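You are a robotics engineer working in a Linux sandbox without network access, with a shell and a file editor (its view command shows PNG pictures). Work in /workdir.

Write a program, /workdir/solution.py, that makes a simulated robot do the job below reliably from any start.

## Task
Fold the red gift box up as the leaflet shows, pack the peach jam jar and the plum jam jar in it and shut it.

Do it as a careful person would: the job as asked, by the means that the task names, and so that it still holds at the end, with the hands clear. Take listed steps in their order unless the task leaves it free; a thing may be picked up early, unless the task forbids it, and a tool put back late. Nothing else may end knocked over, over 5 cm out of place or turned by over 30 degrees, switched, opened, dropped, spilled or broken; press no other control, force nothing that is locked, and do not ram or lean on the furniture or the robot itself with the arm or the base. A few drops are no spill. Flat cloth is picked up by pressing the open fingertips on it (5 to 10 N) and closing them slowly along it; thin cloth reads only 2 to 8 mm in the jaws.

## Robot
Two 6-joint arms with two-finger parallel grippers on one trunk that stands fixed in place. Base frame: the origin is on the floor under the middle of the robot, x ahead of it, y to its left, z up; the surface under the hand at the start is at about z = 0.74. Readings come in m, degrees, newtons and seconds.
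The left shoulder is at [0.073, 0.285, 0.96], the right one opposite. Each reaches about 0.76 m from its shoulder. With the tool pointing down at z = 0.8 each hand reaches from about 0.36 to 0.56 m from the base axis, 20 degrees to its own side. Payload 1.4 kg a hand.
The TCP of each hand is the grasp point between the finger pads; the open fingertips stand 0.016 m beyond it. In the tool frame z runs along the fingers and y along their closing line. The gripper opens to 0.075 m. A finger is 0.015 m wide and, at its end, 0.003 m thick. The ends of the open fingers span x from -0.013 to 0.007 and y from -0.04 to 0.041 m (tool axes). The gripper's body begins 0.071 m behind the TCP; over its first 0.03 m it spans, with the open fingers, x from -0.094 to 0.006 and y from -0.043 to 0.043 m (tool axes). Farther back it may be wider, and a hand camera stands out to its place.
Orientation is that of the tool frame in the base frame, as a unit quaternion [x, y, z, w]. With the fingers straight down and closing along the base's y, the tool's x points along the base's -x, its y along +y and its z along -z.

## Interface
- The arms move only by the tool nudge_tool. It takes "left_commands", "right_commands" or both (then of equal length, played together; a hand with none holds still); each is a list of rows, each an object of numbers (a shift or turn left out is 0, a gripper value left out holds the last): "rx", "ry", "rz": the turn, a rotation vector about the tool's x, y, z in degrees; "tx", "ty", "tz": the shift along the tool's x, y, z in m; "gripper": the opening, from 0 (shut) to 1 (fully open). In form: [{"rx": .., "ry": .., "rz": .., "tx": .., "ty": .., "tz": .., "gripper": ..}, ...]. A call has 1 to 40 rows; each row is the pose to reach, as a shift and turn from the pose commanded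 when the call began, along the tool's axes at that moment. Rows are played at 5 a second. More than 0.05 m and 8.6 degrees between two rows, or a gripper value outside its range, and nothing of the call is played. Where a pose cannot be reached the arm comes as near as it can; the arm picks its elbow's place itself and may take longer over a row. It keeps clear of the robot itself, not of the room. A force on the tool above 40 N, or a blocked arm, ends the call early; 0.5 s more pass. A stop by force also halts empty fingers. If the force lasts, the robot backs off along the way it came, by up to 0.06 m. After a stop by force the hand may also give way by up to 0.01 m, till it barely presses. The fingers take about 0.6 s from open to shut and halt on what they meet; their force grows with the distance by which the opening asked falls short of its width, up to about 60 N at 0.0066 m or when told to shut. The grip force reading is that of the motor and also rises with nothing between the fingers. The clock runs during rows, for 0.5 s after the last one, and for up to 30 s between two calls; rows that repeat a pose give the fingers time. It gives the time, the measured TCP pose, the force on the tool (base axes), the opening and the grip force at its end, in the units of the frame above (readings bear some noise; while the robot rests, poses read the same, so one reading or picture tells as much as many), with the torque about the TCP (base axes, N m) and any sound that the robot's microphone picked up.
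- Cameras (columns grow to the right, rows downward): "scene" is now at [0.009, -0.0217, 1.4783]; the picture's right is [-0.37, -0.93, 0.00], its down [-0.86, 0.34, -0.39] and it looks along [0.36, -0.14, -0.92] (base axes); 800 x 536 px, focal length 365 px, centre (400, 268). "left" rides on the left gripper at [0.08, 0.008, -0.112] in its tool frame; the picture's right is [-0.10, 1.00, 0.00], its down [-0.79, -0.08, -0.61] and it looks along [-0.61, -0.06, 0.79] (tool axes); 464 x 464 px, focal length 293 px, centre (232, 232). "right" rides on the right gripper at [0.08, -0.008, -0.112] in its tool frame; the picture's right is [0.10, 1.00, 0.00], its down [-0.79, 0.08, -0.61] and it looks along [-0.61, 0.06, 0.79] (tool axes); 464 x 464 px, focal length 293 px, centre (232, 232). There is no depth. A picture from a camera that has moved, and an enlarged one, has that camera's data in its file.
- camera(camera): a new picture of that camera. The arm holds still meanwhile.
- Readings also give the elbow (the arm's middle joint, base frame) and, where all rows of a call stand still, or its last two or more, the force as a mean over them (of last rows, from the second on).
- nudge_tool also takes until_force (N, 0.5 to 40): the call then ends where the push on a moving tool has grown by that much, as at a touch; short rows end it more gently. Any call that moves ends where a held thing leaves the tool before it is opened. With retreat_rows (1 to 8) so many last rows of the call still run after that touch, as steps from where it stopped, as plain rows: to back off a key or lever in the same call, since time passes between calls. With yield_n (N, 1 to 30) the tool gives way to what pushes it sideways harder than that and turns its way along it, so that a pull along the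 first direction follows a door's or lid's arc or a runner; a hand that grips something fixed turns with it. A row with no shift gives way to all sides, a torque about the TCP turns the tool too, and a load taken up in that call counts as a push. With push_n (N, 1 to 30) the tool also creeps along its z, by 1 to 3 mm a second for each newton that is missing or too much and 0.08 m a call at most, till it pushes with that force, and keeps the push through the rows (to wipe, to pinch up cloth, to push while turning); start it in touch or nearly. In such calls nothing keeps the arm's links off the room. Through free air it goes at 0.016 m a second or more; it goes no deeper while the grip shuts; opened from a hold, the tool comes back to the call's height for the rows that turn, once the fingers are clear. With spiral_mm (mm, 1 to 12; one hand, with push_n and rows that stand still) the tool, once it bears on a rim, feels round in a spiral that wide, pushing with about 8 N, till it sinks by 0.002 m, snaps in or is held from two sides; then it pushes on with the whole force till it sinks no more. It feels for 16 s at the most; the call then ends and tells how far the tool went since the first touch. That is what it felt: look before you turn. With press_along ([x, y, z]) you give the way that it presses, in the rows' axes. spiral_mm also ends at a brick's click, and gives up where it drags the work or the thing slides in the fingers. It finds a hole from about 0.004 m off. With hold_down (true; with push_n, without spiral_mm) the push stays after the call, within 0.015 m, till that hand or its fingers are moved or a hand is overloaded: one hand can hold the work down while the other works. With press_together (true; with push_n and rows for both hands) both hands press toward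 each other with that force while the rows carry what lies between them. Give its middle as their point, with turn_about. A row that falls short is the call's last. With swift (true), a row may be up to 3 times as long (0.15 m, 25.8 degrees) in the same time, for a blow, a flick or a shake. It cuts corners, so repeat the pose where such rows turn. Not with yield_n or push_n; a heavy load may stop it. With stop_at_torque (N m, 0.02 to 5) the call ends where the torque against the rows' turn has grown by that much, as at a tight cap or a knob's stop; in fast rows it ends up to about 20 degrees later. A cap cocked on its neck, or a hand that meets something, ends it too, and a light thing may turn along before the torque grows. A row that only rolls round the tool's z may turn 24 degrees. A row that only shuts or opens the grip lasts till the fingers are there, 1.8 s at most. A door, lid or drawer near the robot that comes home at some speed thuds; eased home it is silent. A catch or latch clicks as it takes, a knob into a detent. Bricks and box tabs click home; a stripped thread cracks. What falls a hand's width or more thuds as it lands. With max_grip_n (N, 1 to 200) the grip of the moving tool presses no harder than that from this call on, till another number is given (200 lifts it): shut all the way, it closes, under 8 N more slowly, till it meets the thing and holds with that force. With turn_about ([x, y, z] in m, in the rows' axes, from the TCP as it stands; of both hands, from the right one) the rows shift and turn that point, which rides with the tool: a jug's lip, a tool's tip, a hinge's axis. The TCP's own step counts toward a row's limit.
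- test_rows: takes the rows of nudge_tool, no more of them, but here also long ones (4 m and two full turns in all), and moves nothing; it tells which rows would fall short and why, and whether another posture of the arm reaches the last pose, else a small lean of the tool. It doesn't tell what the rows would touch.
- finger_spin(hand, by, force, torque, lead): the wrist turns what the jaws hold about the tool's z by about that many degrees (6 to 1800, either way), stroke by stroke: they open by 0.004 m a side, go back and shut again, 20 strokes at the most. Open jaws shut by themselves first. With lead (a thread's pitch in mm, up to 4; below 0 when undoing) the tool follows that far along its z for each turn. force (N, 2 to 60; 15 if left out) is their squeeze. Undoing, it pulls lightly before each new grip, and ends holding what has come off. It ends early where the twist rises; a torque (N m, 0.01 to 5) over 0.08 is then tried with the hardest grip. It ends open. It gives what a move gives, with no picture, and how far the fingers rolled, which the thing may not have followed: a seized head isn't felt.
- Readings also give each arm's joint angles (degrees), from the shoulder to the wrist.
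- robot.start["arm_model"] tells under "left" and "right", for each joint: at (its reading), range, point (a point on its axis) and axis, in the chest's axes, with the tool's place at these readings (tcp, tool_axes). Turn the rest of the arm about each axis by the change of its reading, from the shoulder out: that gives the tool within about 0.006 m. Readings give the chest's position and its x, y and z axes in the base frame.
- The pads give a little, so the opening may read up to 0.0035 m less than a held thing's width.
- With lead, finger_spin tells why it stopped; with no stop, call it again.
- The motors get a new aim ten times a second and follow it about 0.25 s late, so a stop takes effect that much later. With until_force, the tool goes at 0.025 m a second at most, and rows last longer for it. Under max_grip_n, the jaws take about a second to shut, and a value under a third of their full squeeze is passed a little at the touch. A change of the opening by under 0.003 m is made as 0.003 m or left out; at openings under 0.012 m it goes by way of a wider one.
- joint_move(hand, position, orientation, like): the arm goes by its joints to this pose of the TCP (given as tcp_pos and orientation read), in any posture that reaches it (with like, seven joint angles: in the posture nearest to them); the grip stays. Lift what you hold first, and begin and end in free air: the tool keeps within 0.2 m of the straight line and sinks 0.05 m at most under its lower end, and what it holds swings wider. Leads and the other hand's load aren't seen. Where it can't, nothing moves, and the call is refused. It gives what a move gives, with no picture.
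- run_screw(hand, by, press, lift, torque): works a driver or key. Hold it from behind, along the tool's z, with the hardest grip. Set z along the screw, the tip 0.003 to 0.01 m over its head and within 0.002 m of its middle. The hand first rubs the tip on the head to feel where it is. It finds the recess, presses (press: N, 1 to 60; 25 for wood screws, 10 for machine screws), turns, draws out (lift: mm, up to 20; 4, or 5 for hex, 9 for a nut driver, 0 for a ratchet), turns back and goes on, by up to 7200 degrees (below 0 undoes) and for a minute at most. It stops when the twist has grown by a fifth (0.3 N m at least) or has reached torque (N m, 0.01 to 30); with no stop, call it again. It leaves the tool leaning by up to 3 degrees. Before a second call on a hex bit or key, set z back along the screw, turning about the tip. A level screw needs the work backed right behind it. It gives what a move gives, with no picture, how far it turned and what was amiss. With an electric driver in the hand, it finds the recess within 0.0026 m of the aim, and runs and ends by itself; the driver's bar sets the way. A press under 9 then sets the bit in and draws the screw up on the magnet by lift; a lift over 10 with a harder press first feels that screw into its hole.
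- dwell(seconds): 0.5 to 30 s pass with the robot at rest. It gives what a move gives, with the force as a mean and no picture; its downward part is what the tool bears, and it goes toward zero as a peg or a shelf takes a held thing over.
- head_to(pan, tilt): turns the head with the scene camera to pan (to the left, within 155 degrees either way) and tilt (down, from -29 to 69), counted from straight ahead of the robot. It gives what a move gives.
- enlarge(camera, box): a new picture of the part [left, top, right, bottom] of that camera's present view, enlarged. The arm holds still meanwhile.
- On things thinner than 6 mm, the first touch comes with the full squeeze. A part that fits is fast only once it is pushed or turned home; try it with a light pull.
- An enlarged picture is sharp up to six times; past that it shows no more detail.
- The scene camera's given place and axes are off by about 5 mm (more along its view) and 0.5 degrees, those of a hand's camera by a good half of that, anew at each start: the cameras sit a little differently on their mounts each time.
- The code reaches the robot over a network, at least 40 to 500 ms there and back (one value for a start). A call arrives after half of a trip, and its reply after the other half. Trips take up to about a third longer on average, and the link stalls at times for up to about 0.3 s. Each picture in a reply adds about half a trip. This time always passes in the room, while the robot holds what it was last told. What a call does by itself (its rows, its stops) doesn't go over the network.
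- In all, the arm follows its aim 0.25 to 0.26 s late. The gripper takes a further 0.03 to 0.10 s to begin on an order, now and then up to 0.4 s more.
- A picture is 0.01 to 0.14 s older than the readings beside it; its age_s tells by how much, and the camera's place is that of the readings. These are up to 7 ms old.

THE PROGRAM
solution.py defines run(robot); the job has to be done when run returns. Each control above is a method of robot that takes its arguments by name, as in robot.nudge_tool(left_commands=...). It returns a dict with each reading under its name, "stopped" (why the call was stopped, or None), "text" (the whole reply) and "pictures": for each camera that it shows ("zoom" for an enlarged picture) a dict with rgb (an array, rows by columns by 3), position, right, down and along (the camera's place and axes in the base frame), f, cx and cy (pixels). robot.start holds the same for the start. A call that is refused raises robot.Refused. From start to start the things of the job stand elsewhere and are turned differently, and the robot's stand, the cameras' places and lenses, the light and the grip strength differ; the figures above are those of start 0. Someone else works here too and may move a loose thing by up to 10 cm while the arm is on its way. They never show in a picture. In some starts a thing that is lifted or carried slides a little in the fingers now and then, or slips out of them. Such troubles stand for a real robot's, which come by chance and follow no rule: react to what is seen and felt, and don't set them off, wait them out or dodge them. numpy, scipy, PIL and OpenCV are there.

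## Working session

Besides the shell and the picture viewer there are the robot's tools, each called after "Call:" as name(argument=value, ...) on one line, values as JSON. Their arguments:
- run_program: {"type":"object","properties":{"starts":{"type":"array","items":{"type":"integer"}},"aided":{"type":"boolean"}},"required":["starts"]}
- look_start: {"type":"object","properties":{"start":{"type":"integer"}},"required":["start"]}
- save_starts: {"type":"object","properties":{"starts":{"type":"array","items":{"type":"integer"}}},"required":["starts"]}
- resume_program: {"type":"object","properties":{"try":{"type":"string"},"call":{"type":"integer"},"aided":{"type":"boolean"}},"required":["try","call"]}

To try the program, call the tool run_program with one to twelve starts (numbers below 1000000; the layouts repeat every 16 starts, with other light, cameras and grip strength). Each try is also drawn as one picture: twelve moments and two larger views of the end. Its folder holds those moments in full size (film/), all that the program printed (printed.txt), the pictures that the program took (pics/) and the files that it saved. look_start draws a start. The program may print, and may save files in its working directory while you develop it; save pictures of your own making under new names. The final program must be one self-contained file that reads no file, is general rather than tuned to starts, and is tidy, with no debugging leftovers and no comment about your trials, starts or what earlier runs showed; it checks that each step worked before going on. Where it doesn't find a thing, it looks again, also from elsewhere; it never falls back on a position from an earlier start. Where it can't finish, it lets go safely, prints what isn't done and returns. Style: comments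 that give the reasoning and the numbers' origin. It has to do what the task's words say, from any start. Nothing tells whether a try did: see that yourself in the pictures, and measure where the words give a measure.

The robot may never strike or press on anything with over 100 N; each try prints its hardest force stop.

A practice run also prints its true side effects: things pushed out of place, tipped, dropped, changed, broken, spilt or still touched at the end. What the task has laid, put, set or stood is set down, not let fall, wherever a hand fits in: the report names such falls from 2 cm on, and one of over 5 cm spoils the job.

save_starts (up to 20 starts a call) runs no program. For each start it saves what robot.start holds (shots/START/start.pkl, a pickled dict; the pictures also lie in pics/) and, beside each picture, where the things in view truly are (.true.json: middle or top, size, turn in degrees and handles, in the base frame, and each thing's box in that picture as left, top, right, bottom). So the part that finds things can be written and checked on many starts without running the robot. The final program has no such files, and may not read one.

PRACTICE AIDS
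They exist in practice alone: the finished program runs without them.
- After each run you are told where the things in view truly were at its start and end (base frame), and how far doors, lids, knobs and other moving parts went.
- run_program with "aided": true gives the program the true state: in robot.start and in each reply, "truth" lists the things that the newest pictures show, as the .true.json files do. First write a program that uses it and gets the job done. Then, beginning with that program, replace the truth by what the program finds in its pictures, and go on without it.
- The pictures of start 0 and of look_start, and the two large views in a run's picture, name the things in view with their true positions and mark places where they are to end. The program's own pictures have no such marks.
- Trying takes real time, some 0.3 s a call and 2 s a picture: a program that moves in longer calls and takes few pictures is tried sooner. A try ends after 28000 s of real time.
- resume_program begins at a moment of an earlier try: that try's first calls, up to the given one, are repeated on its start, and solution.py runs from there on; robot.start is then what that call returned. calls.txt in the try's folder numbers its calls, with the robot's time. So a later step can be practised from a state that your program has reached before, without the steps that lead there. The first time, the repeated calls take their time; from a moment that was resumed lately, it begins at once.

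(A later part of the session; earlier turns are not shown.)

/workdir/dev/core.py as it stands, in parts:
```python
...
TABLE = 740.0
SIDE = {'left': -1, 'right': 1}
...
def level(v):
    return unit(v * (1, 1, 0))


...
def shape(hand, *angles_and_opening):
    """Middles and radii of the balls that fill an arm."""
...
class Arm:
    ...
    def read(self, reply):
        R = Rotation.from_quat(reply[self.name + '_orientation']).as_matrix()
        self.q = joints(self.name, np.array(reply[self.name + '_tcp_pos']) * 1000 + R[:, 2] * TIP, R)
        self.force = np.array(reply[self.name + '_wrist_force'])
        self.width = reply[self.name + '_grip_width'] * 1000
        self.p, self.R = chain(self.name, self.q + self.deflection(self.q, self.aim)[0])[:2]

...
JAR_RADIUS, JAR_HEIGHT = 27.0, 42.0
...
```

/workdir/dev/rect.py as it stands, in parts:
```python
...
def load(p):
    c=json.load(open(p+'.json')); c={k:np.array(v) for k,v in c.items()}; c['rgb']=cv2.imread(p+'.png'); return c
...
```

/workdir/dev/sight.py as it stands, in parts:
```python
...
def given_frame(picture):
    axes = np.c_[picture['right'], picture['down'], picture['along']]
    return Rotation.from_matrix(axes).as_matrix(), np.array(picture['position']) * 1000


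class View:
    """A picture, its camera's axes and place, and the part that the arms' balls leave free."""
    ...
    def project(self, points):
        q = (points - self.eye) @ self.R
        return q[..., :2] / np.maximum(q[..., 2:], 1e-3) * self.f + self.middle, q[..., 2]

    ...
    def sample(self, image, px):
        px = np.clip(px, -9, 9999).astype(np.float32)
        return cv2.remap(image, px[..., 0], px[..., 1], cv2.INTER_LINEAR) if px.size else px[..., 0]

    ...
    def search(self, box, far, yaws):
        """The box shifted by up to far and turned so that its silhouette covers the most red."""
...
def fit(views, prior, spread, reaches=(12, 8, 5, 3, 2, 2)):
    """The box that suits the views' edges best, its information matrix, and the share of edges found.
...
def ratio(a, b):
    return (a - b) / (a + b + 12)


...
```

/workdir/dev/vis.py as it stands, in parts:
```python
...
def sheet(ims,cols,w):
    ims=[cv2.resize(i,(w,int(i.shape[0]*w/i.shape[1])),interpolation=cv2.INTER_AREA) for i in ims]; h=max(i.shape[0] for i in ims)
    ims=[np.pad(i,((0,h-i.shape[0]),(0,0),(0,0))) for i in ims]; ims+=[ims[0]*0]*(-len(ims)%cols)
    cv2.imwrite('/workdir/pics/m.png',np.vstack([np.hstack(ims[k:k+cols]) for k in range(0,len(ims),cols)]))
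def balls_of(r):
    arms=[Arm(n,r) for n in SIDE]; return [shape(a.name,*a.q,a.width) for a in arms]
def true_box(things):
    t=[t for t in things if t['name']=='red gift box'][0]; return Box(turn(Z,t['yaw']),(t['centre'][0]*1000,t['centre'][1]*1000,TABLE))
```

```bash
cd /workdir && sed -n 150,182p dev/core.py; echo -----; cat dev/m1.py dev/m2.py dev/m3.py dev/m4.py dev/dry.py dev/mk.sh dev/l.sh dev/vis.py; echo ----; cat /tmp/c.py
```

```text
    def at(self, u, v, z=0.0, on='floor'):
        R, t = self.frames()
        return R[PANEL[on]] @ (u, v, z) + t[PANEL[on]]

    def axes(self, name):
        return self.frames()[0][PANEL[name]]

    def folded(self, changes):
        angles = self.angles.copy()
        for name, angle in changes.items():
            angles[PANEL[name]] = angle
        return Box(self.R, self.t, angles)

    def placed(self, x, y, yaw):
        return Box(turn(Z, yaw), (x, y, TABLE), self.angles)

    def turned(self, R, about):
        return Box(R @ self.R, about + R @ (self.t - about), self.angles)

    def corners(self):
        R, t = self.frames()
        return np.vstack([o @ R[i][:, :2].T + t[i] for i, o in enumerate(OUTLINE)])

    def distance(self, points):
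        """Distance of each point from the nearest panel."""
        R, t = self.frames()
        local = (points - t[:, None]) @ R
        beside = (local[..., :2] @ SIDES[..., :2].transpose(0, 2, 1) - SIDES[:, None, :, 2]).max(2)
        above = np.abs(local[..., 2] - CARD / 2) - CARD / 2
        return np.hypot(np.maximum(beside, 0), np.maximum(above, 0)).min(0)


-----


def main(robot):
    b = begin(robot)
    clear_jars(b); look(b); checkpoint(b,'jars')
    try:
        raise_front(b)
    except Unfit:
        for side in SIDE:
            try: raise_back_ear(b, side); break
            except Unfit: pass
        checkpoint(b,'ear')
        slide(b, max(360, b.room-370), 0, 0 if abs(b.box.yaw) < 90 else 180); checkpoint(b,'side')
        raise_front(b)
    if DRY: b.box=b.box.folded({'left front ear':-34,'right front ear':-34})
    checkpoint(b,'front')
    slide(b, max(380, b.room-370), 0, -90); checkpoint(b,'square')
    for side in SIDE: turn_front_ear(b, side)
    checkpoint(b,'fears')
    for side in SIDE: raise_back_ear(b, side)
    checkpoint(b,'bears')


def main(robot):
    b = resume(robot,'square'); look(b); b.box=b.box.folded({'front':85})
    for side in SIDE: turn_front_ear(b, side)
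    checkpoint(b,'fears')
    for side in SIDE: raise_back_ear(b, side)
    checkpoint(b,'bears')
    m=raise_back(b,380); checkpoint(b,'back')
    roll_side(b,OTHER[m]); checkpoint(b,'side1')
    unpinch(b,m); b.park(m); look(b); checkpoint(b,'side1b')
    roll_side(b,m); checkpoint(b,'side2')


def main(robot):
    b = resume(robot,'packed')
    shut_lid(b,'right'); look(b); zoom(b,b.box.at(0,0,40),120); checkpoint(b,'shut')


def main(robot):
    b = begin(robot); rng = np.random.default_rng(startno()); D = []
    def keep(cam, r):
        if DRY: return
        pic = dict(r['pictures'][cam]); pic['rgb'] = cv2.imencode('.png', pic['rgb'])[1]
        D.append((cam, pic, {k: v for k, v in r.items() if k not in ('pictures', 'text')}))
    if not DRY:
        keep('scene', b.robot.camera(camera='scene'))
        c = b.scene; d = b.box.at(0, 85) / 1000 - c['position']; z = d @ c['along']
        x = d @ c['right'] / z * c['f'] + c['cx']; y = d @ c['down'] / z * c['f'] + c['cy']; h = .27 / z * c['f']
        keep('zoom', b.robot.enlarge(camera='scene', box=[int(x - h * 1.2), int(y - h), int(x + h * 1.2), int(y + h)]))
    b.jars = {k: p + Z * 20 for k, p in b.jars.items()}
    for n, s in SIDE.items():
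        todo = []
        while len(todo) < 18:
            heading, pitch, lean = rng.uniform(-130, 130), rng.uniform(-25, 55), rng.uniform(-35, 35)
            camera = turn(Z, heading) @ -X
            R = turn(camera, lean) @ leaning(camera, camera, pitch)
            corners = b.box.corners(); target = corners[rng.integers(len(corners))] * .6 + corners.mean(0) * .4
            ray = R @ (-sind(30), 0, cosd(30))
            if pitch > 20: ray = R @ (-sind(50 - pitch), 0, cosd(50 - pitch))
            eye = target + ray / ray[2] * rng.uniform(190, 250)
            pose = Pose(eye - R @ (80, -8 * s, -128), R)
            if pose.p[2] < TABLE + 65 or pose.p[0] > min(500, b.room - 90) or pose.p[1] * s > 130: continue
            try:
                q = joints(n, pose.p, R); b.rehearsing = 'quick'; a = b.arms[n]; old = dict(vars(a)); b.travel(n, pose); todo.append((q, pose))
            except Unfit: pass
            if b.rehearsing: vars(a).update(old); b.rehearsing = False
        while todo:
            q, pose = todo.pop(int(np.argmin([np.abs(q - b.arms[n].command).max() for q, _ in todo])))
            try: b.travel(n, pose)
            except Unfit: continue
            if not DRY: keep(n, b.robot.camera(camera=n))
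            log(n, q.round(0), pose.p.round(0))
        b.park(n)
    if not DRY:
        keep('scene', b.robot.camera(camera='scene'))
        pickle.dump(D, open('data.pkl', 'wb'))
import sys,pickle,json,os,collections,traceback,time,numpy as np
src=open('/workdir/solution.py').read(); os.makedirs(f'/tmp/d{os.getpid()}'); os.chdir(f'/tmp/d{os.getpid()}'); G={}; exec(compile(src,'/workdir/solution.py','exec'),G); G['DRY']=True
N=os.environ['ST']=sys.argv[1] if len(sys.argv)==2 else '2'
st=pickle.load(open(f'/workdir/shots/{N}/start.pkl','rb')); st['truth']=list({t['name']:t for f in('scene','left','right') for t in json.load(open(f'/workdir/shots/{N}/pics/000_{f}.true.json'))['things']}.values())
if len(sys.argv)>2:
    x,y,a=map(float,sys.argv[1:4]); st['truth'][0].update(centre=[x/1000,y/1000,.741],yaw=a); st['truth']=[t for t in st['truth'] if 'jar' not in t['name']]
class R:
    start=st; rows=0; calls=0
    def nudge_tool(s,**kw):
        for k,v in kw.items():
            if k.endswith('commands'):
                A=np.array([[0]*6]+[[r[c] for c in('tx','ty','tz','rx','ry','rz')] for r in v]); Rt=G['Rotation'].from_rotvec(A[:,3:],degrees=True)
                d=np.linalg.norm(np.diff(A[:,:3],axis=0),axis=1).max(); a=np.degrees((Rt[:-1].inv()*Rt[1:]).magnitude()).max()
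                if d>.05 or a>8.6: print('ROW TOO LONG',d,a)
        R.rows+=len(v) if isinstance(v,list) else max(len(x) for x in kw.values() if isinstance(x,list)); R.calls+=1
G['Bot'].note=lambda s,r,moved=():None

if os.environ.get('WHY'):
    old=G['Bot'].check
    def chk(b,state,moving,box,touch):
        try: old(b,state,moving,box,touch)
        except G['Unfit'] as e:
            fr=[f for f in traceback.extract_stack() if f.filename.endswith('solution.py')]
            if os.environ['WHY'] in [f.name for f in fr]:
                msg=''
                for n in moving:
                    pose,q,cmd=state[n]; c,r=G['shape'](n,*q,pose.opening); k0=touch
                    if str(e)=='box':
                        d=(box.distance(c)-r)[k0:]; i=d.argmin()+k0; R,t=box.frames(); loc=(c[i]-t[:,None])@R
                        bes=(loc[...,:2]@G['SIDES'][...,:2].transpose(0,2,1)-G['SIDES'][:,None,:,2]).max(2); ab=np.abs(loc[...,2]-1.5)-1.5
                        j=np.hypot(np.maximum(bes,0),np.maximum(ab,0)).argmin()
                        msg+=' %s ball%d %s d=%.1f %s'%(n,i,(pose.R.T@(c[i]-pose.p)).round(0),d.min(),G['PANELS'][j][0])
                    if str(e)=='joint limit': msg+=' %s %s'%(n,cmd.round(0))
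                    if str(e)=='table': i=(c[:,2]-r)[k0:].argmin()+k0; msg+=' ball%d z=%.0f'%(i,c[i,2]-r[i]-740)
                    if str(e)=='wrist load': msg+=' %s'%(cmd-q).round(0)
                    if str(e)=='own body': c,r=G['shape'](n,*cmd,pose.opening); dd=(np.hypot(np.maximum(c[:-9,0]-158,0),np.maximum(c[:-9,2]-888,0))-.85*r[:-9]); msg+=' ball%d %s %.0f'%(dd.argmin(),c[dd.argmin()].round(0),dd.min())
                    msg+=' tip %s'%(box.R.T@(pose.p-box.t)).round(0)
                if str(e)=='other arm':
                    (a,ra),(bb,rb)=[G['shape'](n,*state[n][1],state[n][0].opening) for n in state]; D=np.linalg.norm(a[:,None]-bb,axis=2)-ra[:,None]-rb
                    msg+=' balls %s d=%.0f'%(np.unravel_index(D.argmin(),D.shape),D.min())
                print('WHY',b.rehearsing,e,msg,[(f.name,f.lineno) for f in fr if f.name not in('first','run','main','go','move','<lambda>','<module>')][-2:],{k:round(box[k]) for k in G['PANEL'] if 'outer' in k or 'inner' in k or k in('lid','back','tuck') if abs(box[k])>1})
            raise
    G['Bot'].check=chk
t0=time.time()
try: G['run'](R())
except Exception as e: print('Error',repr(e),[f.name for f in traceback.extract_tb(e.__traceback__) if f.name not in('first','<module>')][:8],traceback.extract_tb(e.__traceback__)[-1].lineno)
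L=open('log.txt').read().split('\n'); c=collections.Counter()
for l in L:
    if l.startswith('   no'): c[l.split()[1]+':'+l.split('] ')[-1]]+=1
    else:
        if c: print('    no',dict(c)); c.clear()
        print(l[:170])
print('rows',R.rows,'calls',R.calls,'sim~',R.rows*.2+R.calls*.9,'cpu %.0f'%(time.time()-t0))
#!/bin/bash
cd /workdir; cat dev/core.py dev/truth.py dev/steps.py dev/$1.py > solution.py
#!/bin/bash
# log of run $1 (default newest), lines from $2
cd /workdir; for d in $(ls -d runs/${1:-$(ls runs | tail -1 | cut -c1-3)}_*); do echo $d; grep -v '^FIT.*lambda' $d/log.txt | tail -n ${2:-100} | sed 's/  */ /g; s/\[ /[/g' | cut -c1-190; done
import pickle,sys,os,json,time,numpy as np,cv2
np.set_printoptions(precision=1,suppress=True,linewidth=200)
exec(compile(open('/workdir/dev/core.py').read(),'/workdir/dev/core.py','exec')); exec(compile(open('/workdir/dev/sight.py').read(),'/workdir/dev/sight.py','exec'))
def draw(v,box,scale=1,text=''):
    im=cv2.resize((v.rgb*(.6+.4*v.free[...,None])).astype('u1'),None,fx=scale,fy=scale,interpolation=cv2.INTER_CUBIC); i,P,px,n,z=v.edges(box)
    for p,d in zip(px,v.offsets(px,n,2)): cv2.circle(im,tuple(np.round(((p+.5)*scale-.5)*16).astype(int).tolist()),18,(0,255,0) if abs(d)<1.5 else (0,120,255),-1,shift=4)
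    cv2.putText(im,text,(4,16),0,.5,(255,255,0),1); return im[...,::-1]
def sheet(ims,cols,w):
    ims=[cv2.resize(i,(w,int(i.shape[0]*w/i.shape[1])),interpolation=cv2.INTER_AREA) for i in ims]; h=max(i.shape[0] for i in ims)
    ims=[np.pad(i,((0,h-i.shape[0]),(0,0),(0,0))) for i in ims]; ims+=[ims[0]*0]*(-len(ims)%cols)
    cv2.imwrite('/workdir/pics/m.png',np.vstack([np.hstack(ims[k:k+cols]) for k in range(0,len(ims),cols)]))
def balls_of(r):
    arms=[Arm(n,r) for n in SIDE]; return [shape(a.name,*a.q,a.width) for a in arms]
def true_box(things):
    t=[t for t in things if t['name']=='red gift box'][0]; return Box(turn(Z,t['yaw']),(t['centre'][0]*1000,t['centre'][1]*1000,TABLE))
----
exec(open('/workdir/dev/vis.py').read())
np.set_printoptions(precision=1)
D=pickle.load(open('/tmp/pnp.pkl','rb'))
I=np.eye(3)
def terms(name,hand,q,tw):
    """columns: twist (shift at tw, turn in deg) per unit parameter"""
    p,R,P,A=chain(hand,q); g=weight_torque(R,P,A); C=[]; pr=[]
    def rot(a,o,s,k=1): C.append(k*np.r_[np.radians(cross(a,tw-o)),a]); pr.append(s)
    def sh(a,s): C.append(np.r_[a,0,0,0]); pr.append(s)
    for j in range(6): rot(A[j],P[j],1.5)
    for w in name.split():
        if w=='base': [sh(a,5) for a in I]
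        if w=='tilt': [rot(a,P[0],1) for a in I[:2]]
        if w=='flex': [rot(A[j],P[j],s,g[j]) for j,s in ((1,.1),(2,.1),(3,.4),(4,.4))]
        if w=='lash': [rot(A[j],P[j],.3,np.tanh(g[j]/.1)) for j in (1,3,4)]
        if w=='gain': [rot(A[j],P[j],.7,np.radians(q[j]-[30,20,100,40,90,0][j])) for j in range(6)]
        if w=='sin': [rot(A[j],P[j],.5,f(np.radians(q[j]))) for j in range(6) for f in(np.sin,np.cos)]
        if w=='len': [sh(unit(P[j+1]-P[j]),2) for j in (1,2,3)]
        if w=='skew':
            for j in (1,2,3,4,5):
                a=unit(cross(A[j],A[j-1] if j not in(2,3) else P[j]-P[j-1])); rot(a,P[j],.4); rot(cross(a,A[j]),P[j],.4)
        if w=='side': sh(A[1],3)
        if w=='tool': [rot(a,P[4],1) for a in R.T[:2]]
        if w=='toolp': [rot(a,p,1) for a in R.T]
    return np.array(C).T,pr
def solve(st,name,keep,cam0):
    R0,t0,S=D[st]; rows=[]
    for k,(cam,q,Rv,eye,Rf,tf,H,share,n) in enumerate(S):
        if cam!=cam0 or not keep[k]: continue
        p0,R0t,P,A=chain(cam,q); p1,R1=chain(cam,q+FLEX*weight_torque(R0t,P,A))[:2]; Q=R1@R0t.T
        Rc=Q@Rv; e=p1+Q@(eye-p0); tw=p1+Q@(tf-p0); Rw=Q@Rf
        # the motion of the hand that brings the seen blank onto the true one, as a twist at the fingertips
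        C=R0@Rw.T; y=np.r_[t0+C@(p1-tw)-p1,rotvec(C)]
        J,pr=terms(name,cam,q,p1); J=np.c_[J,np.r_[Rc,I*0],np.r_[np.radians(np.cross(Rc.T,p1-e)).T,Rc]]; pr=pr+[2.5]*3+[.3]*3
        L=np.eye(6); L[:3,3:]=np.radians(np.cross(I,p1-tw)).T
        rows.append((y,J,np.linalg.inv(L@np.linalg.inv(H)@L.T+np.diag([.3]*3+[.07]*3)**2)))
    def one(rows):
        w=np.ones(len(rows))
        for it in range(4):
            x=np.linalg.solve(np.diag(1/np.square(pr))+sum(a*J.T@W@J for a,(y,J,W) in zip(w,rows)),sum(a*J.T@W@y for a,(y,J,W) in zip(w,rows)))
            w=np.array([1/(1+(y-J@x)@W@(y-J@x)/15) for y,J,W in rows])
        return x
    res=[]
    for i,(y,J,W) in enumerate(rows): r=y-J@one(rows[:i]+rows[i+1:]); res.append([*r,r@W@r])
    return one(rows),np.array(res)
if __name__=='__main__':
  for name in sys.argv[1:]:
    A=[];Xs=[]
    for st in D:
        S=D[st][2]; good=np.array([s[0] in SIDE and s[7]>.5 and s[8]>90 for s in S])
        for cam in SIDE: x,res=solve(st,name.rstrip('!'),good,cam); A.append(res); Xs.append(x)
    print(name.ljust(25),'chi',np.array([np.median(a[:,6]) for a in A]),'all %.1f'%np.median(np.vstack(A)[:,6]),(np.median(np.abs(np.vstack(A)[:,:6]),0)*1.48*[1,1,1,10,10,10]))
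    if name.endswith('!'): print(np.array(Xs))
```

```bash
cd /workdir && ls runs | tail -20; ls shots | head -30; ls shots/2 shots/2/pics; cat runs/058_start6/log.txt | head -30; cat runs/058_start0/log.txt; cat runs/058_start15/log.txt
```

```text
045_start2
046_start2
047_start2
048_start2
049_start2
050_start2
051_start2
052_start2
053_start2
054_start2
055_start2
056_start2
057_start2
058_start0
058_start1
058_start12
058_start15
058_start4
058_start6
058_start9
0
1
10
11
12
13
14
15
2
3
4
5
6
7
8
9
shots/2:
pics
start.pkl

shots/2/pics:
000_left.json
000_left.png
000_left.true.json
000_right.json
000_right.png
000_right.true.json
000_scene.json
000_scene.png
000_scene.true.json
left [ 10.  28.  87.  72.  44. -61.] [376. 138. 916.]
left [ 18.   6. 111.  58.  60. -71.] [328. 155. 911.]
left [ 31.   8. 113.  32.  61. -68.] [374.  50. 917.]
left [ 27.   2. 120.  50.  73. -36.] [291. 153. 887.]
left [ 56.  27. 111.  46. 101. -32.] [273.  88. 809.]
left [ 68.  13. 121.  54. 114.   9.] [207. 124. 855.]
left [ 51.  15. 109.  47.  93.  39.] [251.  34. 868.]
left [ 47.   8. 120.  24. 113.  41.] [349.  57. 880.]
left [ 49.  -1. 123.  16. 112.  18.] [356.  42. 930.]
left [10. 27. 97. 46. 73. 30.] [423. 161. 862.]
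left [51. 26. 96. 65. 97. 61.] [248.  38. 865.]
left [ 52.  12. 111.  49. 117.  86.] [305.  53. 881.]
left [ 55.  -4. 132.  30. 115. 106.] [285.  43. 884.]
left [ 51.  19. 125.  10.  96. 115.] [312. -51. 821.]
left [ 31.  28.  92.  53.  96. 110.] [418.  59. 868.]
left [ 67.   9. 115.  40. 141. 110.] [312.  -2. 930.]
left [ 31. -28. 146.  18.  59. -38.] [267.  93. 930.]
left [ 33. -44. 158.  27.  98. -40.] [267. 227. 885.]
right [-11.  -1. 114.  56.  35. -68.] [ 368. -235.  969.]
right [ 22.  10. 108.  32.  62. -53.] [421. -93. 929.]
right [ 27.  34.  74.  55.  60. -81.] [470. -31. 916.]
right [ 37.  42.  71.  75.  86. -81.] [402. -81. 860.]
right [ 53.  51.  68.  54. 109. -61.] [424.  23. 826.]
right [ 63.  21. 113.  37.  90. -31.] [229. -13. 817.]
right [ 46.  -5. 138.  27. 113. -45.] [ 315. -178.  870.]
right [ 66. -20. 140.  35.  98. -15.] [192. -95. 893.]
right [ 46.  10. 123.  27.  74.  10.] [247. -23. 850.]
right [ 24.   7. 121.  16.  73.  11.] [397. -86. 894.]
right [ 24.  -2. 126.   7.  77.   9.] [411. -94. 934.]
right [ 47. -24. 140.  23. 115.  27.] [ 301. -126.  933.]
left [ 47.  63.  32.  77.  65. -39.] [ 368. -103.  865.]
left [ 72.  37.  78.  52.  91. -31.] [ 223. -118.  865.]
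left [ 58.  22.  95.  28.  80. -40.] [ 312. -113.  918.]
left [ 64.  19. 109.  23.  91. -46.] [279. -78. 872.]
left [ 48.  22. 105.  14.  71. -67.] [377. -89. 894.]
left [ 53.  12. 111.  27.  58. -54.] [258. -72. 907.]
left [ 63.  15. 109.  28.  72. -27.] [212. -83. 884.]
left [ 61. -22. 148.   6.  73. -56.] [201.   1. 917.]
left [ 73.  19. 104.  27. 121.  12.] [266. -85. 905.]
left [75. 33. 79. 51. 98. 12.] [ 191. -126.  889.]
left [ 63.  27. 104.  39.  92.  45.] [210. -50. 825.]
left [ 71.  14. 103.  32. 120.  58.] [259. -96. 934.]
left [ 85.   2. 119.  41. 121.  50.] [154. -14. 906.]
  TEXT ["left hand out of reach, approached as far as the arm can: row 3 (row 3: the arm would meet the robot's body; short by 0.034 m and 6.0 degrees)"]
ERROR Failed('the arm fell short') [('run', 557), ('main', 1167), ('travel', 474), ('<lambda>', 474), ('go', 459), ('move', 444), ('note', 456)]
ERROR Unfit('joint limit') [('run', 557), ('main', 1138), ('begin', 528), ('park', 479), ('travel', 474)]
```

```bash
cd /workdir && tail -n 4 runs/058_start4/log.txt runs/058_start9/log.txt | cut -c1-250; cat dev/body.py; export OMP_NUM_THREADS=1; python3 - <<'E'
exec(open('dev/vis.py').read())
for st in (2,13,10):
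    D=pickle.load(open(f'runs/009_start{st}/data.pkl','rb'))
    D=D[0] if isinstance(D,tuple) else D
    d=D[3]; print(type(d),len(d),d[0], list(d[2].keys()) if isinstance(d[2],dict) else d[2], d[3:]); break
s=pickle.load(open('shots/5/start.pkl','rb')); print({k:v for k,v in s.items() if k not in('pictures','arm_model','text')}); print({k:v for k,v in s['pictures']['left'].items() if k!='rgb'})
E
ls runs/057_start2/pics | head -30; cat runs/057_start2/pics/*zoom.json | head -30
```

```text
==> runs/058_start4/log.txt <==
left [  9.  13. 126.  24.  67.  79.] [378. 138. 851.]
left [ 31.  48.  63.  76.  84. 114.] [418.  13. 857.]
  TEXT ["left hand out of reach, approached as far as the arm can: row 18 (row 18: the arm would meet the robot's body; short by 0.017 m and 8.0 degrees)"]
ERROR Failed('the arm fell short') [('run', 557), ('main', 1167), ('travel', 474), ('<lambda>', 474), ('go', 459), ('move', 444), ('note', 456)]

==> runs/058_start9/log.txt <==
left [ 53.   1. 127.  18.  77. -16.] [257.  -5. 886.]
left [ 50. -16. 141.  13. 101. -23.] [302.  91. 908.]
  TEXT ["left hand out of reach, approached as far as the arm can: row 5 (row 5: the arm would meet the robot's body; short by 0.009 m and 1.0 degrees)"]
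ERROR Failed('the arm fell short') [('run', 557), ('main', 1167), ('travel', 474), ('<lambda>', 474), ('go', 459), ('move', 444), ('note', 456)]
import pickle,re,os,sys
os.chdir('/tmp'); exec(open('/workdir/dev/lib2.py').read())
D=pickle.load(open('/workdir/runs/032_start2/data.pkl','rb'))
rows=[]
for npre,W,t in D:
    m=re.search(r'\(row (\d+): ([^;]*); short by ([\d.]+) m',t)
    if not m:
        if 'every' not in t: print(t[:100])
        else: rows.append((0,Pose(*W[-1])))
        continue
    i=int(m[1])-1-npre
    if i<1 or 'body' not in m[2]: continue
    p,R=W[i]; rows.append((1,Pose(p+X*min(10,float(m[3])*1000),R)))
print(len(rows),sum(r[0] for r in rows))
pickle.dump([(a,w.p,w.R) for a,w in rows],open('/workdir/dev/body.pkl','wb'))
def boxd(c,lo,hi):
    d=np.maximum(lo-c,c-hi); return np.linalg.norm(np.maximum(d,0),axis=-1)+np.minimum(d.max(-1),0)
from scipy.optimize import least_squares
C=np.array([balls('right',w)[0] for a,w in rows]); r=balls('right',rows[0][1])[1]; hit=np.array([a for a,w in rows])==1
keep=np.r_[0:17,len(r)-1]; C=C[:,keep]; r=r[keep]
def d(x): return boxd(C,np.array([-300,-x[3],x[1]]),np.array([x[0],x[3],x[2]]))-r-x[4:]
def f(x): m=d(x).min(1); return np.r_[np.where(hit,m,np.minimum(m,0)),x[4:]*.1]
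s=least_squares(f,np.r_[140,850,920,450,r*0],loss='soft_l1',f_scale=3); print(s.x)
m=d(s.x); print(np.sort(m.min(1)[hit]).round(0)); print(np.sort(m.min(1)[~hit]).round(0)); print(np.bincount(m.argmin(1)[hit]))
<class 'tuple'> 3 zoom None ()
{'stopped': None, 't': 0.0, 'left_tcp_pos': [0.325, 0.0796, 0.9512], 'left_orientation': [-0.001, 1.0, 0.002, 0.0], 'left_wrist_force': [0.3, 0.5, -0.1], 'left_wrist_torque': [0.0, -0.01, 0.0], 'left_grip_width': 0.075, 'left_grip_force': 0.0, 'left_joint angles': [35.6, 24.2, 0.0, 81.7, 74.2, 90.2, 35.7], 'left_elbow': [0.1641, 0.2251, 1.2009], 'right_tcp_pos': [0.2445, -0.4828, 0.9958], 'right_orientation': [0.0, 1.0, -0.006, -0.001], 'right_wrist_force': [0.8, -0.6, -0.6], 'right_wrist_torque': [-0.03, 0.02, -0.02], 'right_grip_width': 0.075, 'right_grip_force': 0.1, 'right_joint angles': [-38.3, 4.2, 0.0, 96.7, 78.8, 90.6, -38.3], 'right_elbow': [0.0911, -0.3239, 1.2231], 'chest position': [-0.0001, 0.0001, 0.96], 'chest axes': [[1.0, -0.0002, 0.0], [0.0002, 1.0, 0.0], [0.0, 0.0, 1.0]], 'head pan, tilt': [-2.9, 67.8]}
{'position': array([0.2, 0.1, 1.1]), 'right': array([0.1, 1. , 0. ]), 'down': array([ 0.8, -0.1,  0.6]), 'along': array([ 0.6, -0.1, -0.8]), 'f': 292.8, 'cx': 232.0, 'cy': 232.0, 'age_s': 0.031}
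268_zoom.json
268_zoom.png
281_zoom.json
281_zoom.png
293_zoom.json
293_zoom.png
295_zoom.json
295_zoom.png
306_zoom.json
306_zoom.png
309_zoom.json
309_zoom.png
311_zoom.json
311_zoom.png
316_scene.json
316_scene.png
317_zoom.json
317_zoom.png
{"position": [0.0224, 0.0, 1.4866], "right": [-0.0001, -1.0, 0.0], "down": [-0.8655, 0.0001, -0.5008], "along": [0.5008, 0.0, -0.8655], "f": 1795.1, "cx": 413.5, "cy": 222.0, "age_s": 0.04}{"position": [0.0224, -0.0001, 1.4866], "right": [-0.0001, -1.0, 0.0], "down": [-0.8655, 0.0001, -0.5009], "along": [0.5009, 0.0, -0.8655], "f": 1200.8, "cx": 407.2, "cy": 376.6, "age_s": 0.044}{"position": [0.0224, 0.0, 1.4866], "right": [-0.0001, -1.0, 0.0], "down": [-0.8655, 0.0001, -0.5009], "along": [0.5009, -0.0001, -0.8655], "f": 1200.8, "cx": 407.2, "cy": 376.6, "age_s": 0.028}{"position": [0.0225, 0.0, 1.4866], "right": [-0.0001, -1.0, 0.0], "down": [-0.8655, 0.0001, -0.5008], "along": [0.5008, -0.0001, -0.8655], "f": 1189.4, "cx": 409.0, "cy": 284.1, "age_s": 0.04}{"position": [0.0224, -0.0001, 1.4866], "right": [-0.0001, -1.0, 0.0], "down": [-0.8655, 0.0001, -0.5009], "along": [0.5009, 0.0, -0.8655], "f": 1189.4, "cx": 409.0, "cy": 284.1, "age_s": 0.037}{"position": [0.0224, 0.0, 1.4866], "right": [-0.0001, -1.0, 0.0], "down": [-0.8655, 0.0001, -0.5008], "along": [0.5008, 0.0, -0.8655], "f": 1189.4, "cx": 409.0, "cy": 284.1, "age_s": 0.047}{"position": [0.0221, -0.0001, 1.4866], "right": [-0.0001, -1.0, 0.0], "down": [-0.8654, 0.0001, -0.501], "along": [0.501, 0.0, -0.8654], "f": 1225.6, "cx": 411.1, "cy": 258.8, "age_s": 0.04}{"position": [0.0224, 0.0, 1.4866], "right": [-0.0001, -1.0, 0.0], "down": [-0.8655, 0.0001, -0.5008], "along": [0.5008, -0.0001, -0.8655], "f": 1795.1, "cx": 418.9, "cy": 227.4, "age_s": 0.047}
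```

```bash
cd /workdir && export OMP_NUM_THREADS=1; cat > /tmp/own.py <<'E'
import re,sys
s=open('/workdir/dev/dry.py').read()
hook='''
old=G['Bot'].check; OUT=[]
def chk(b,state,moving,box,touch):
    old(b,state,moving,box,touch)
    if b.rehearsing: return
    for n in moving:
        c,r=G['shape'](n,*state[n][2],0); k=G['BLADES']+len(G['BODY'])
        sh=np.vstack([c[-5:],[60,-300*G['SIDE'][n],920]]); rs=np.r_[r[-5:],60]
        d=np.linalg.norm(c[:k,None]-sh,axis=2)-r[:k,None]-rs
        pl=(np.hypot(np.maximum(c[:-9,0]-130,0),np.maximum(c[:-9,2]-915,0))-r[:-9])
        tr=(np.hypot(np.maximum(c[:-9,0]-60,0),np.maximum(np.abs(c[:-9,1])-60,0))-r[:-9])
        G['log']('ROW',n,state[n][2].round(0),'sh %.0f %s'%(d.min(),np.unravel_index(d.argmin(),d.shape)[1]),'plate %.0f'%pl.min(),pl.argmin(),'trunk %.0f'%tr.min())
G['Bot'].check=chk
t0=time.time()
'''
exec(s.replace('t0=time.time()\n',hook,1))
E
for s in 0 4 9; do python3 /tmp/own.py $s > /tmp/o$s.txt & done; wait
for s in 0 4 9; do last=$(grep '^left' runs/058_start$s/log.txt | tail -1); echo "== $s $last"; n=$(grep -c '^left' runs/058_start$s/log.txt); python3 - <<E
L=open('/tmp/o$s.txt').read().split('\n'); idx=[i for i,l in enumerate(L) if l.startswith('left')]
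i=idx[$n-1]; print(L[i]); print('\n'.join(L[i+1:idx[$n]][max(0,{0:3,4:18,9:5}[$s]-3):{0:3,4:18,9:5}[$s]+2]))
import re
ok=[l for l in L[:i] if l.startswith('ROW')]
print('min ok', min(float(re.search('sh (\S+)',l)[1]) for l in ok), min(float(re.search('plate (\S+)',l)[1]) for l in ok),min(float(re.search('trunk (\S+)',l)[1]) for l in ok))
E
done
```

```text
== 0 left [ 85.   2. 119.  41. 121.  50.] [154. -14. 906.]
left [ 85.   2. 119.  41. 121.  50.] [154. -14. 906.]
ROW left [ 87.   6. 115.  39. 120.  53.] sh 191 3 plate 1 5 trunk -34
ROW left [ 89.   9. 112.  37. 121.  58.] sh 221 3 plate -2 4 trunk -44
ROW left [ 91.  13. 109.  34. 122.  62.] sh 227 0 plate -2 4 trunk -50
min ok 42.0 6.0 -24.0
== 4 left [ 31.  48.  63.  76.  84. 114.] [418.  13. 857.]
left [ 31.  48.  63.  76.  84. 114.] [418.  13. 857.]
ROW left [ -4. -31. 140.  42.  61.  14.] sh 22 4 plate 75 55 trunk 184
ROW left [ -6. -36. 144.  40.  60.   8.] sh -3 4 plate 54 55 trunk 193
ROW left [ -9. -41. 149.  38.  59.   2.] sh -25 4 plate 32 55 trunk 202
min ok 51.0 -5.0 -50.0
== 9 left [ 50. -16. 141.  13. 101. -23.] [302.  91. 908.]
left [ 50. -16. 141.  13. 101. -23.] [302.  91. 908.]
ROW left [ 60. -30. 143.  31. 105. -12.] sh 23 4 plate 43 55 trunk 78
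ROW left [ 64. -35. 143.  37. 107.  -7.] sh 2 4 plate 46 55 trunk 68
ROW left [ 67. -40. 144.  43. 108.  -3.] sh -17 4 plate 50 55 trunk 57
ROW left [ 71. -44. 145.  49. 110.   2.] sh -31 4 plate 42 5 trunk 51
ROW left [ 74. -49. 145.  55. 112.   7.] sh -36 4 plate 32 1 trunk 52
min ok 62.0 32.0 101.0<stdin>:5: SyntaxWarning: invalid escape sequence '\S'
<stdin>:5: SyntaxWarning: invalid escape sequence '\S'
<stdin>:5: SyntaxWarning: invalid escape sequence '\S'
<stdin>:5: SyntaxWarning: invalid escape sequence '\S'
<stdin>:5: SyntaxWarning: invalid escape sequence '\S'
<stdin>:5: SyntaxWarning: invalid escape sequence '\S'
<stdin>:5: SyntaxWarning: invalid escape sequence '\S'
<stdin>:5: SyntaxWarning: invalid escape sequence '\S'
<stdin>:5: SyntaxWarning: invalid escape sequence '\S'
```

```bash
cd /workdir && grep -h "TEXT\|ERROR" runs/0[2-5]*/log.txt | sed 's/[0-9.]\+/N/g' | cut -c1-220 | sort | uniq -c | sort -rn | head -30; grep -l "left the" runs/*/log.txt; grep -B3 -A3 "left the" runs/05*/log.txt | cut -c1-260 | head -30
```

```text
      4   TEXT ["left hand out of reach, approached as far as the arm can: row N (row N: the arm would meet the robot's body; short by N m and N degrees)"]
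      3 ERROR Failed('the arm fell short') [('run', N), ('main', N), ('travel', N), ('<lambda>', N), ('go', N), ('move', N), ('note', N)]
      3   TEXT ['the right forearm leant on something, up to N N']
      3   TEXT ['heard: click, click']
      2 ERROR Unfit('box') [('run', N), ('main', N), ('shut_lid', N)]
      2   TEXT ['stopped in row N (right hand): the force on the tool passed its limit at N N (the readings are from after the stop); the commanded pose is now the measured one']
      2   TEXT ['stopped in row N (left hand): the held thing left the tool; the commanded pose is now the measured one']
      2   TEXT ["right hand out of reach, approached as far as the arm can: row N (row N: the arm would meet the robot's body; short by N m and N degrees)"]
      1 ERROR Unfit('own body') [('run', N), ('main', N), ('raise_front', N), ('raise_panel', N)]
      1 ERROR Unfit('out of reach') [('run', N), ('main', N), ('raise_front', N), ('raise_panel', N)]
      1 ERROR Unfit('joint limit') [('run', N), ('main', N), ('turn_front_ear', N)]
      1 ERROR Unfit('joint limit') [('run', N), ('main', N), ('begin', N), ('park', N), ('travel', N)]
      1 ERROR Unfit('box') [('run', N), ('main', N), ('roll_side', N)]
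      1 ERROR Failed('the front wall would not stand up') [('run', N), ('main', N), ('raise_front', N)]
      1 ERROR Failed('stopped in row N (right hand): the force on the tool passed its limit at N N (the readings are from after the stop); the commanded pose is now the measured one') [('run', N), ('main', N), ('turn_front_ear',
      1 ERROR Failed('stopped in row N (left hand): the held thing left the tool; the commanded pose is now the measured one') [('run', N), ('main', N), ('shut_lid', N), ('first_wing', N), ('second_wing', N), ('tuck', N), ('free
      1 ERROR Failed('stopped in row N (left hand): the held thing left the tool; the commanded pose is now the measured one') [('run', N), ('main', N), ('park', N), ('travel', N), ('<lambda>', N), ('go', N), ('move', N), ('note
      1   TEXT ['stopped in row N (right hand): the arm was blocked; the commanded pose is now the measured one']
      1   TEXT ['stopped in row N (left hand): the arm was blocked; the commanded pose is now the measured one']
      1   TEXT ['stopped in row N (left hand): the arm was blocked (hand on something outside); the commanded pose is now the measured one']
runs/051_start2/log.txt
runs/056_start2/log.txt
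runs/051_start2/log.txt-roll [90, 90, 82] l t474 tip [-85.2  10.   28.8] err [1.2 2.  7.4] F [2.9 0.4 4.1] w18.4/8 | back=83 front=85 LBE=89 LFE=89 LI=87 LO=89 LT=81 RFE=90 RI=108 RO=90 RT=72 | box [1. 2.] -1 0
runs/051_start2/log.txt-clamped l t476 tip [-89.4   8.6  27.8] err [0.5 0.6 7.8] F [-0.3 -1.9  5.3] w8.5/53 | back=83 front=85 LBE=90 LFE=90 LI=110 LO=90 LT=70 RFE=90 RI=108 RO=90 RT=72 | box [1. 2.] -1 0
runs/051_start2/log.txt-CHECKPOINT side2 051_start2 call 186 t 476.1 | [393.   8.] -87 back=83 front=85 LBE=90 LFE=90 LI=110 LO=90 LT=70 RFE=90 RI=108 RO=90 RT=72
runs/051_start2/log.txt:  TEXT ['stopped in row 12 (left hand): the held thing left the tool; the commanded pose is now the measured one']
runs/051_start2/log.txt:ERROR Failed('stopped in row 12 (left hand): the held thing left the tool; the commanded pose is now the measured one') [('run', 552), ('main', 1105), ('park', 474), ('travel', 469), ('<lambda>', 469), ('go', 454), ('move', 439), ('note
--
runs/056_start2/log.txt-tuck 118 l t628 tip [-47.5 -10.8 116.4] err [-5.5 -3.7 -2.2] F [-1.7 -3.8 -0.2] w56.8/2 | LFE=90 LI=99 LO=90 LT=81 LW=100 lid=45 RFE=90 RI=98 RO=90 RT=81 RW=172 tuck=105 | box [-1.  7.] -4 0
runs/056_start2/log.txt-tuck stop l t629 tip [-49.2  -5.8 115.8] err [-7.2  1.3 -2.8] F [ 0.2 -4.1 -0.1] w56.8/2 | LFE=90 LI=99 LO=90 LT=81 LW=100 lid=44 RFE=90 RI=98 RO=90 RT=81 RW=172 tuck=113 | box [-2.  5.] -6 0
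runs/056_start2/log.txt-forked l t631 tip [-44.8  -6.5 120. ] err [-2.8  9.2  3.3] F [-0.8  0.8  3.1] w39.4/11 | LFE=90 LI=99 LO=90 LT=81 LW=100 lid=44 RFE=90 RI=98 RO=90 RT=81 RW=172 tuck=115 | box [-2.  8.] -7 0
runs/056_start2/log.txt:  TEXT ['stopped in row 7 (left hand): the held thing left the tool; the commanded pose is now the measured one']
runs/056_start2/log.txt:ERROR Failed('stopped in row 7 (left hand): the held thing left the tool; the commanded pose is now the measured one') [('run', 557), ('main', 1136), ('shut_lid', 1131), ('first_wing', 1090), ('second_wing', 1098), ('tuck', 1119), ('fre
```

```bash
cd /workdir && export OMP_NUM_THREADS=1; python3 - <<'E'
exec(open('dev/vis.py').read())
ims=[]
for st in (1,6,12):
    D=pickle.load(open(f'runs/058_start{st}/data.pkl','rb'))
    for cam,pic,r in D:
        if cam in SIDE or cam=='scene':
            for t in r['truth']:
                if 'jar' in t['name']:
                    R,eye=given_frame(pic); q=(np.array(t['centre'])*1000-eye)@R; px=q[:2]/q[2]*pic['f']+(pic['cx'],pic['cy'])
                    im=cv2.imdecode(pic['rgb'],1)[...,::-1]; h=int(55*pic['f']/q[2]); x,y=px.astype(int)
                    c=np.pad(im,((300,300),(300,300),(0,0)))[y+300-h:y+300+h,x+300-h:x+300+h]
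                    if c.size and 20<x<im.shape[1]-20 and 20<y<im.shape[0]-60: ims.append((q[2],st,cam,c))
print(len(ims))
sc=[i for i in ims if i[2]=='scene'][::2][:0]; hs=sorted([i for i in ims if i[2]!='scene'],key=lambda i:i[0])[:24]
sheet([i[3] for i in hs],8,150)
E
```

```text
86
```

View /workdir/pics/m.png

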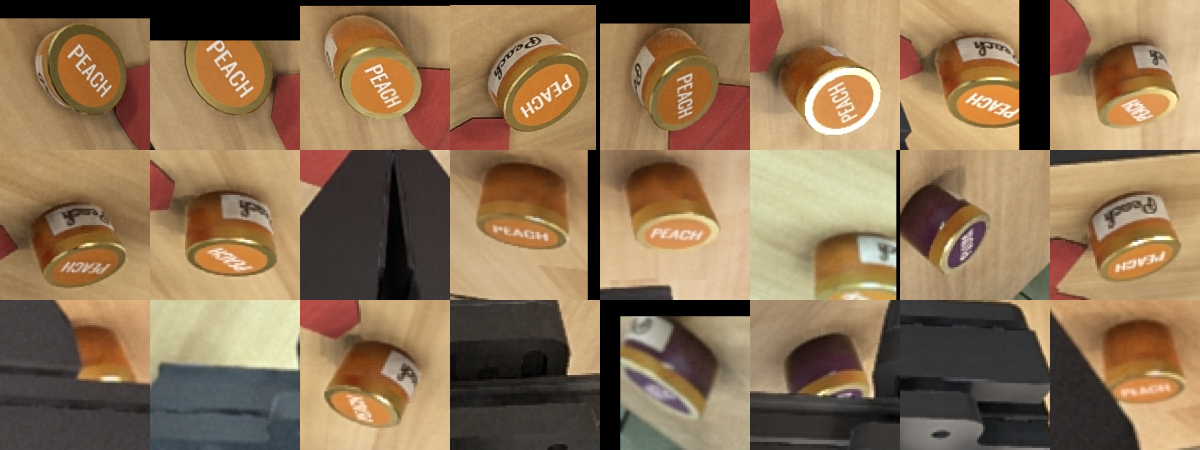

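```bash
cd /workdir && export OMP_NUM_THREADS=1; cat > /tmp/j.py <<'E'
exec(open('/workdir/dev/vis.py').read())
def spot_jar(view, name, around, far):
    cell = 1 + far // 150
    k = np.arange(-far - 30, far + 31, cell)
    grid = np.dstack([*np.meshgrid(k, k, indexing='ij'), np.full((len(k), len(k)), JAR_HEIGHT)]) + around
    px, z = view.project(grid)
    r, g, b = view.sample(view.rgb, px).transpose(2, 0, 1)
    seen = (view.sample(view.free, px) > 0.9) & (z > 40)
    red, yellow = ratio(r, g), ratio(g, b)
    if name == 'peach':
        label = np.minimum((red - 0.175) / 0.05, (yellow - 0.22) / 0.06)
    else:
        label = np.minimum((red - 0.05) / 0.05, (-0.05 - yellow) / 0.06)
    radius = np.hypot(*np.mgrid[-14 * 2 // cell:14 * 2 // cell + 1, -14 * 2 // cell:14 * 2 // cell + 1] * cell)
    disc, rim = radius < RD, (radius > RD+1) & (radius < 26)
    score = cv2.filter2D(np.float32(np.clip(label, -1, 1) + 1) / 2 * seen, -1, disc / disc.sum() - W * rim / rim.sum(), borderType=cv2.BORDER_CONSTANT)
    return grid.reshape(-1, 3)[score.argmax()] - Z * JAR_HEIGHT, score.max()
RD=float(sys.argv[1]); W=float(sys.argv[2])
for st in range(16):
    s=pickle.load(open(f'/workdir/shots/{st}/start.pkl','rb')); T=json.load(open(f'/workdir/shots/{st}/pics/000_scene.true.json'))['things']
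    v=View(s['pictures']['scene'],*given_frame(s['pictures']['scene']),balls_of(s)); tb=true_box(T); bx=fit([v],v.search(tb,30,range(-4,5,2)),[10,10,10,2,2,2]+[.01]*16)[0]; Q=tb.R@bx.R.T
    v.R=Q@v.R; v.eye=tb.t+Q@(v.eye-bx.t); o=''
    for t in T:
        if 'jar' in t['name']:
            p,sc=spot_jar(v,t['name'].split()[0],np.array([400,0,TABLE]),560); o+='  %s %s %.2f'%(t['name'][:4],(p-np.array(t['centre'])*1000)[:2].round(0),sc)
    print(st,o)
for st in (1,6,12):
    D=pickle.load(open(f'/workdir/runs/058_start{st}/data.pkl','rb')); o=[]
    for cam,pic,r in D:
        pic=dict(pic,rgb=cv2.imdecode(pic['rgb'],1)); v=View(pic,*given_frame(pic)); B=[t for t in r['truth'] if t['name']=='red gift box']
        if not B: continue
        tb=true_box(B); bx,H,sh=fit([v],v.search(tb,70,range(-9,10,3)),[20,20,15,4,4,4]+[.01]*16,(25,18,12,8,5,3,2,2)); Q=tb.R@bx.R.T
        v.R=Q@v.R; v.eye=tb.t+Q@(v.eye-bx.t)
        for t in r['truth']:
            if 'jar' in t['name']:
                c=np.array(t['centre'])*1000; px,z=v.project(c+Z*21)
                if not(30<px[0]<pic['rgb'].shape[1]-30 and 30<px[1]<(300 if cam in SIDE else 500)) or (cam in SIDE and z>330): continue
                p,sc=spot_jar(v,t['name'].split()[0],np.array([*c[:2],TABLE]),100); o.append('%s%s %s %.2f'%(cam[0],t['name'][:2],(p-c)[:2].round(0),sc))
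    print(st,' | '.join(o))
E
python3 /tmp/j.py 20.5 0.7 | sed 's/  */ /g; s/\. *\]/]/g'
```

```text
0 peac [-1. 1] 0.33 plum [-1. -1] 0.52
1 peac [ 0. -1] 0.42 plum [ 0. -3] 0.51
2 peac [-14. -15] 0.48 plum [-1. 1] 0.45
3 peac [-18. -16] 0.41 plum [-8. 8] 0.14
4 peac [3. 1] 0.50 plum [3. 0] 0.53
5 peac [-29. -31] 0.41 plum [-3. 1] 0.45
6 peac [0. 0] 0.46 plum [-2. -2] 0.52
7 peac [-20. -11] 0.47 plum [-2. -1] 0.35
8 peac [-17. -14] 0.55 plum [-5. -1] 0.56
9 peac [-1. 5] 0.28 plum [2. 0] 0.66
10 peac [-17. -27] 0.13 plum [ 1. -1] 0.46
11 peac [-260. -573] 0.05 plum [ 3. -1] 0.57
12 peac [3. 2] 0.45 plum [-2. 0] 0.60
13 peac [-1. 1] 0.51 plum [3. 0] 0.68
14 peac [2. 3] 0.41 plum [1. 0] 0.69
15 peac [-30. -37] 0.25 plum [0. 0] 0.71
1 spe [2. 1] 0.48 | spl [ 0. -1] 0.57 | zpl [1. 0] 0.78 | spe [2. 1] 0.48 | spl [ 0. -1] 0.57
6 spe [-17. -22] 0.48 | spl [-1. -2] 0.54 | spe [2. 1] 0.49 | spl [-1. -2] 0.54
12 spe [4. 0] 0.44 | spl [-1. -1] 0.59 | zpe [4. 0] 0.71 | zpl [0. 0] 0.80 | lpe [ 3. -3] 0.72 | lpe [ 4. -2] 0.71 | lpe [ 3. -1] 0.77 | lpe [ 2. -2] 0.67 | lpe [4. 0] 0.72 | lpe [ 25. -27] 0.60 | rpe [ 13. -46] 0.57 | spe [5. 0] 0.44 | spl [-1. -1] 0.58
```

```bash
cd /workdir && export OMP_NUM_THREADS=1; python3 - <<'E'
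s=open('/tmp/j.py').read()
a=s.index('def spot_jar'); b=s.index('RD=float')
new='''def spot_jar(view, name, around, far):
    cell = 1 + far // 150
    k = np.arange(-far - 50, far + 51, cell)
    grid = np.dstack([*np.meshgrid(k, k, indexing='ij'), np.full((len(k), len(k)), JAR_HEIGHT)]) + around
    px, z = view.project(grid)
    r, g, b = view.sample(view.rgb, px).transpose(2, 0, 1)
    seen = (view.sample(view.free, px) > 0.9) & (z > 40)
    red, yellow = ratio(r, g), ratio(g, b)
    if name == 'peach':
        label = np.minimum((red - R0) / 0.08, (yellow - Y0) / 0.12)
    else:
        label = np.minimum(red / 0.1, -yellow / 0.12)
    label = np.float32(np.clip(label, 0, 1) * seen)
    offset = np.mgrid[-48 // cell:48 // cell + 1, -48 // cell:48 // cell + 1] * cell
    radius = np.hypot(*offset)
    best = around
    for _ in range(2):
        away = np.tensordot(level(best - view.eye)[:2], offset, 1)
        disc, rim = radius < RD, (radius > RD + 1) & (radius < np.where(away > 0.5 * radius, 44, 26))
        score = cv2.filter2D(label, -1, disc / disc.sum() - W * rim / rim.sum(), borderType=cv2.BORDER_CONSTANT)
        best = grid.reshape(-1, 3)[score.argmax()] - Z * JAR_HEIGHT
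    return best, score.max()
R0,Y0=map(float,sys.argv[3:5])
'''
open('/tmp/j.py','w').write(s[:a]+new+s[b:])
E
python3 /tmp/j.py 20.5 1 0.13 0.16 | sed 's/  */ /g; s/\. *\]/]/g'
```

```text
0 peac [-1. 1] 0.36 plum [-1. -1] 0.48
1 peac [ 0. -1] 0.51 plum [ 0. -3] 0.47
2 peac [2. 1] 0.60 plum [-1. 1] 0.42
3 peac [ -6. -20] 0.45 plum [-8. 8] 0.14
4 peac [3. 1] 0.57 plum [-1. 0] 0.49
5 peac [-25. -27] 0.43 plum [-3. 1] 0.41
6 peac [0. 0] 0.54 plum [-2. -2] 0.49
7 peac [4. 1] 0.53 plum [-2. -1] 0.32
8 peac [3. 2] 0.59 plum [-5. -1] 0.53
9 peac [-1. 5] 0.30 plum [2. 0] 0.63
10 peac [-17. -23] 0.14 plum [ 1. -1] 0.43
11 peac [-260. -573] 0.06 plum [ 3. -1] 0.53
12 peac [3. 2] 0.55 plum [-2. 0] 0.57
13 peac [-1. 1] 0.59 plum [3. 0] 0.65
14 peac [2. 3] 0.51 plum [1. 0] 0.66
15 peac [-26. -37] 0.27 plum [0. 0] 0.67
1 spe [1. 1] 0.56 | spl [ 0. -2] 0.52 | zpl [1. 0] 0.75 | spe [2. 1] 0.56 | spl [ 0. -2] 0.53
6 spe [2. 1] 0.57 | spl [-1. -2] 0.50 | spe [2. 1] 0.57 | spl [-1. -2] 0.50
12 spe [4. 0] 0.57 | spl [-1. -1] 0.54 | zpe [4. 0] 0.74 | zpl [0. 0] 0.78 | lpe [ 3. -3] 0.74 | lpe [ 4. -2] 0.72 | lpe [ 3. -1] 0.78 | lpe [ 2. -2] 0.70 | lpe [4. 0] 0.75 | lpe [ 25. -27] 0.47 | rpe [ 14. -47] 0.58 | spe [4. 0] 0.58 | spl [-1. -1] 0.54
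```

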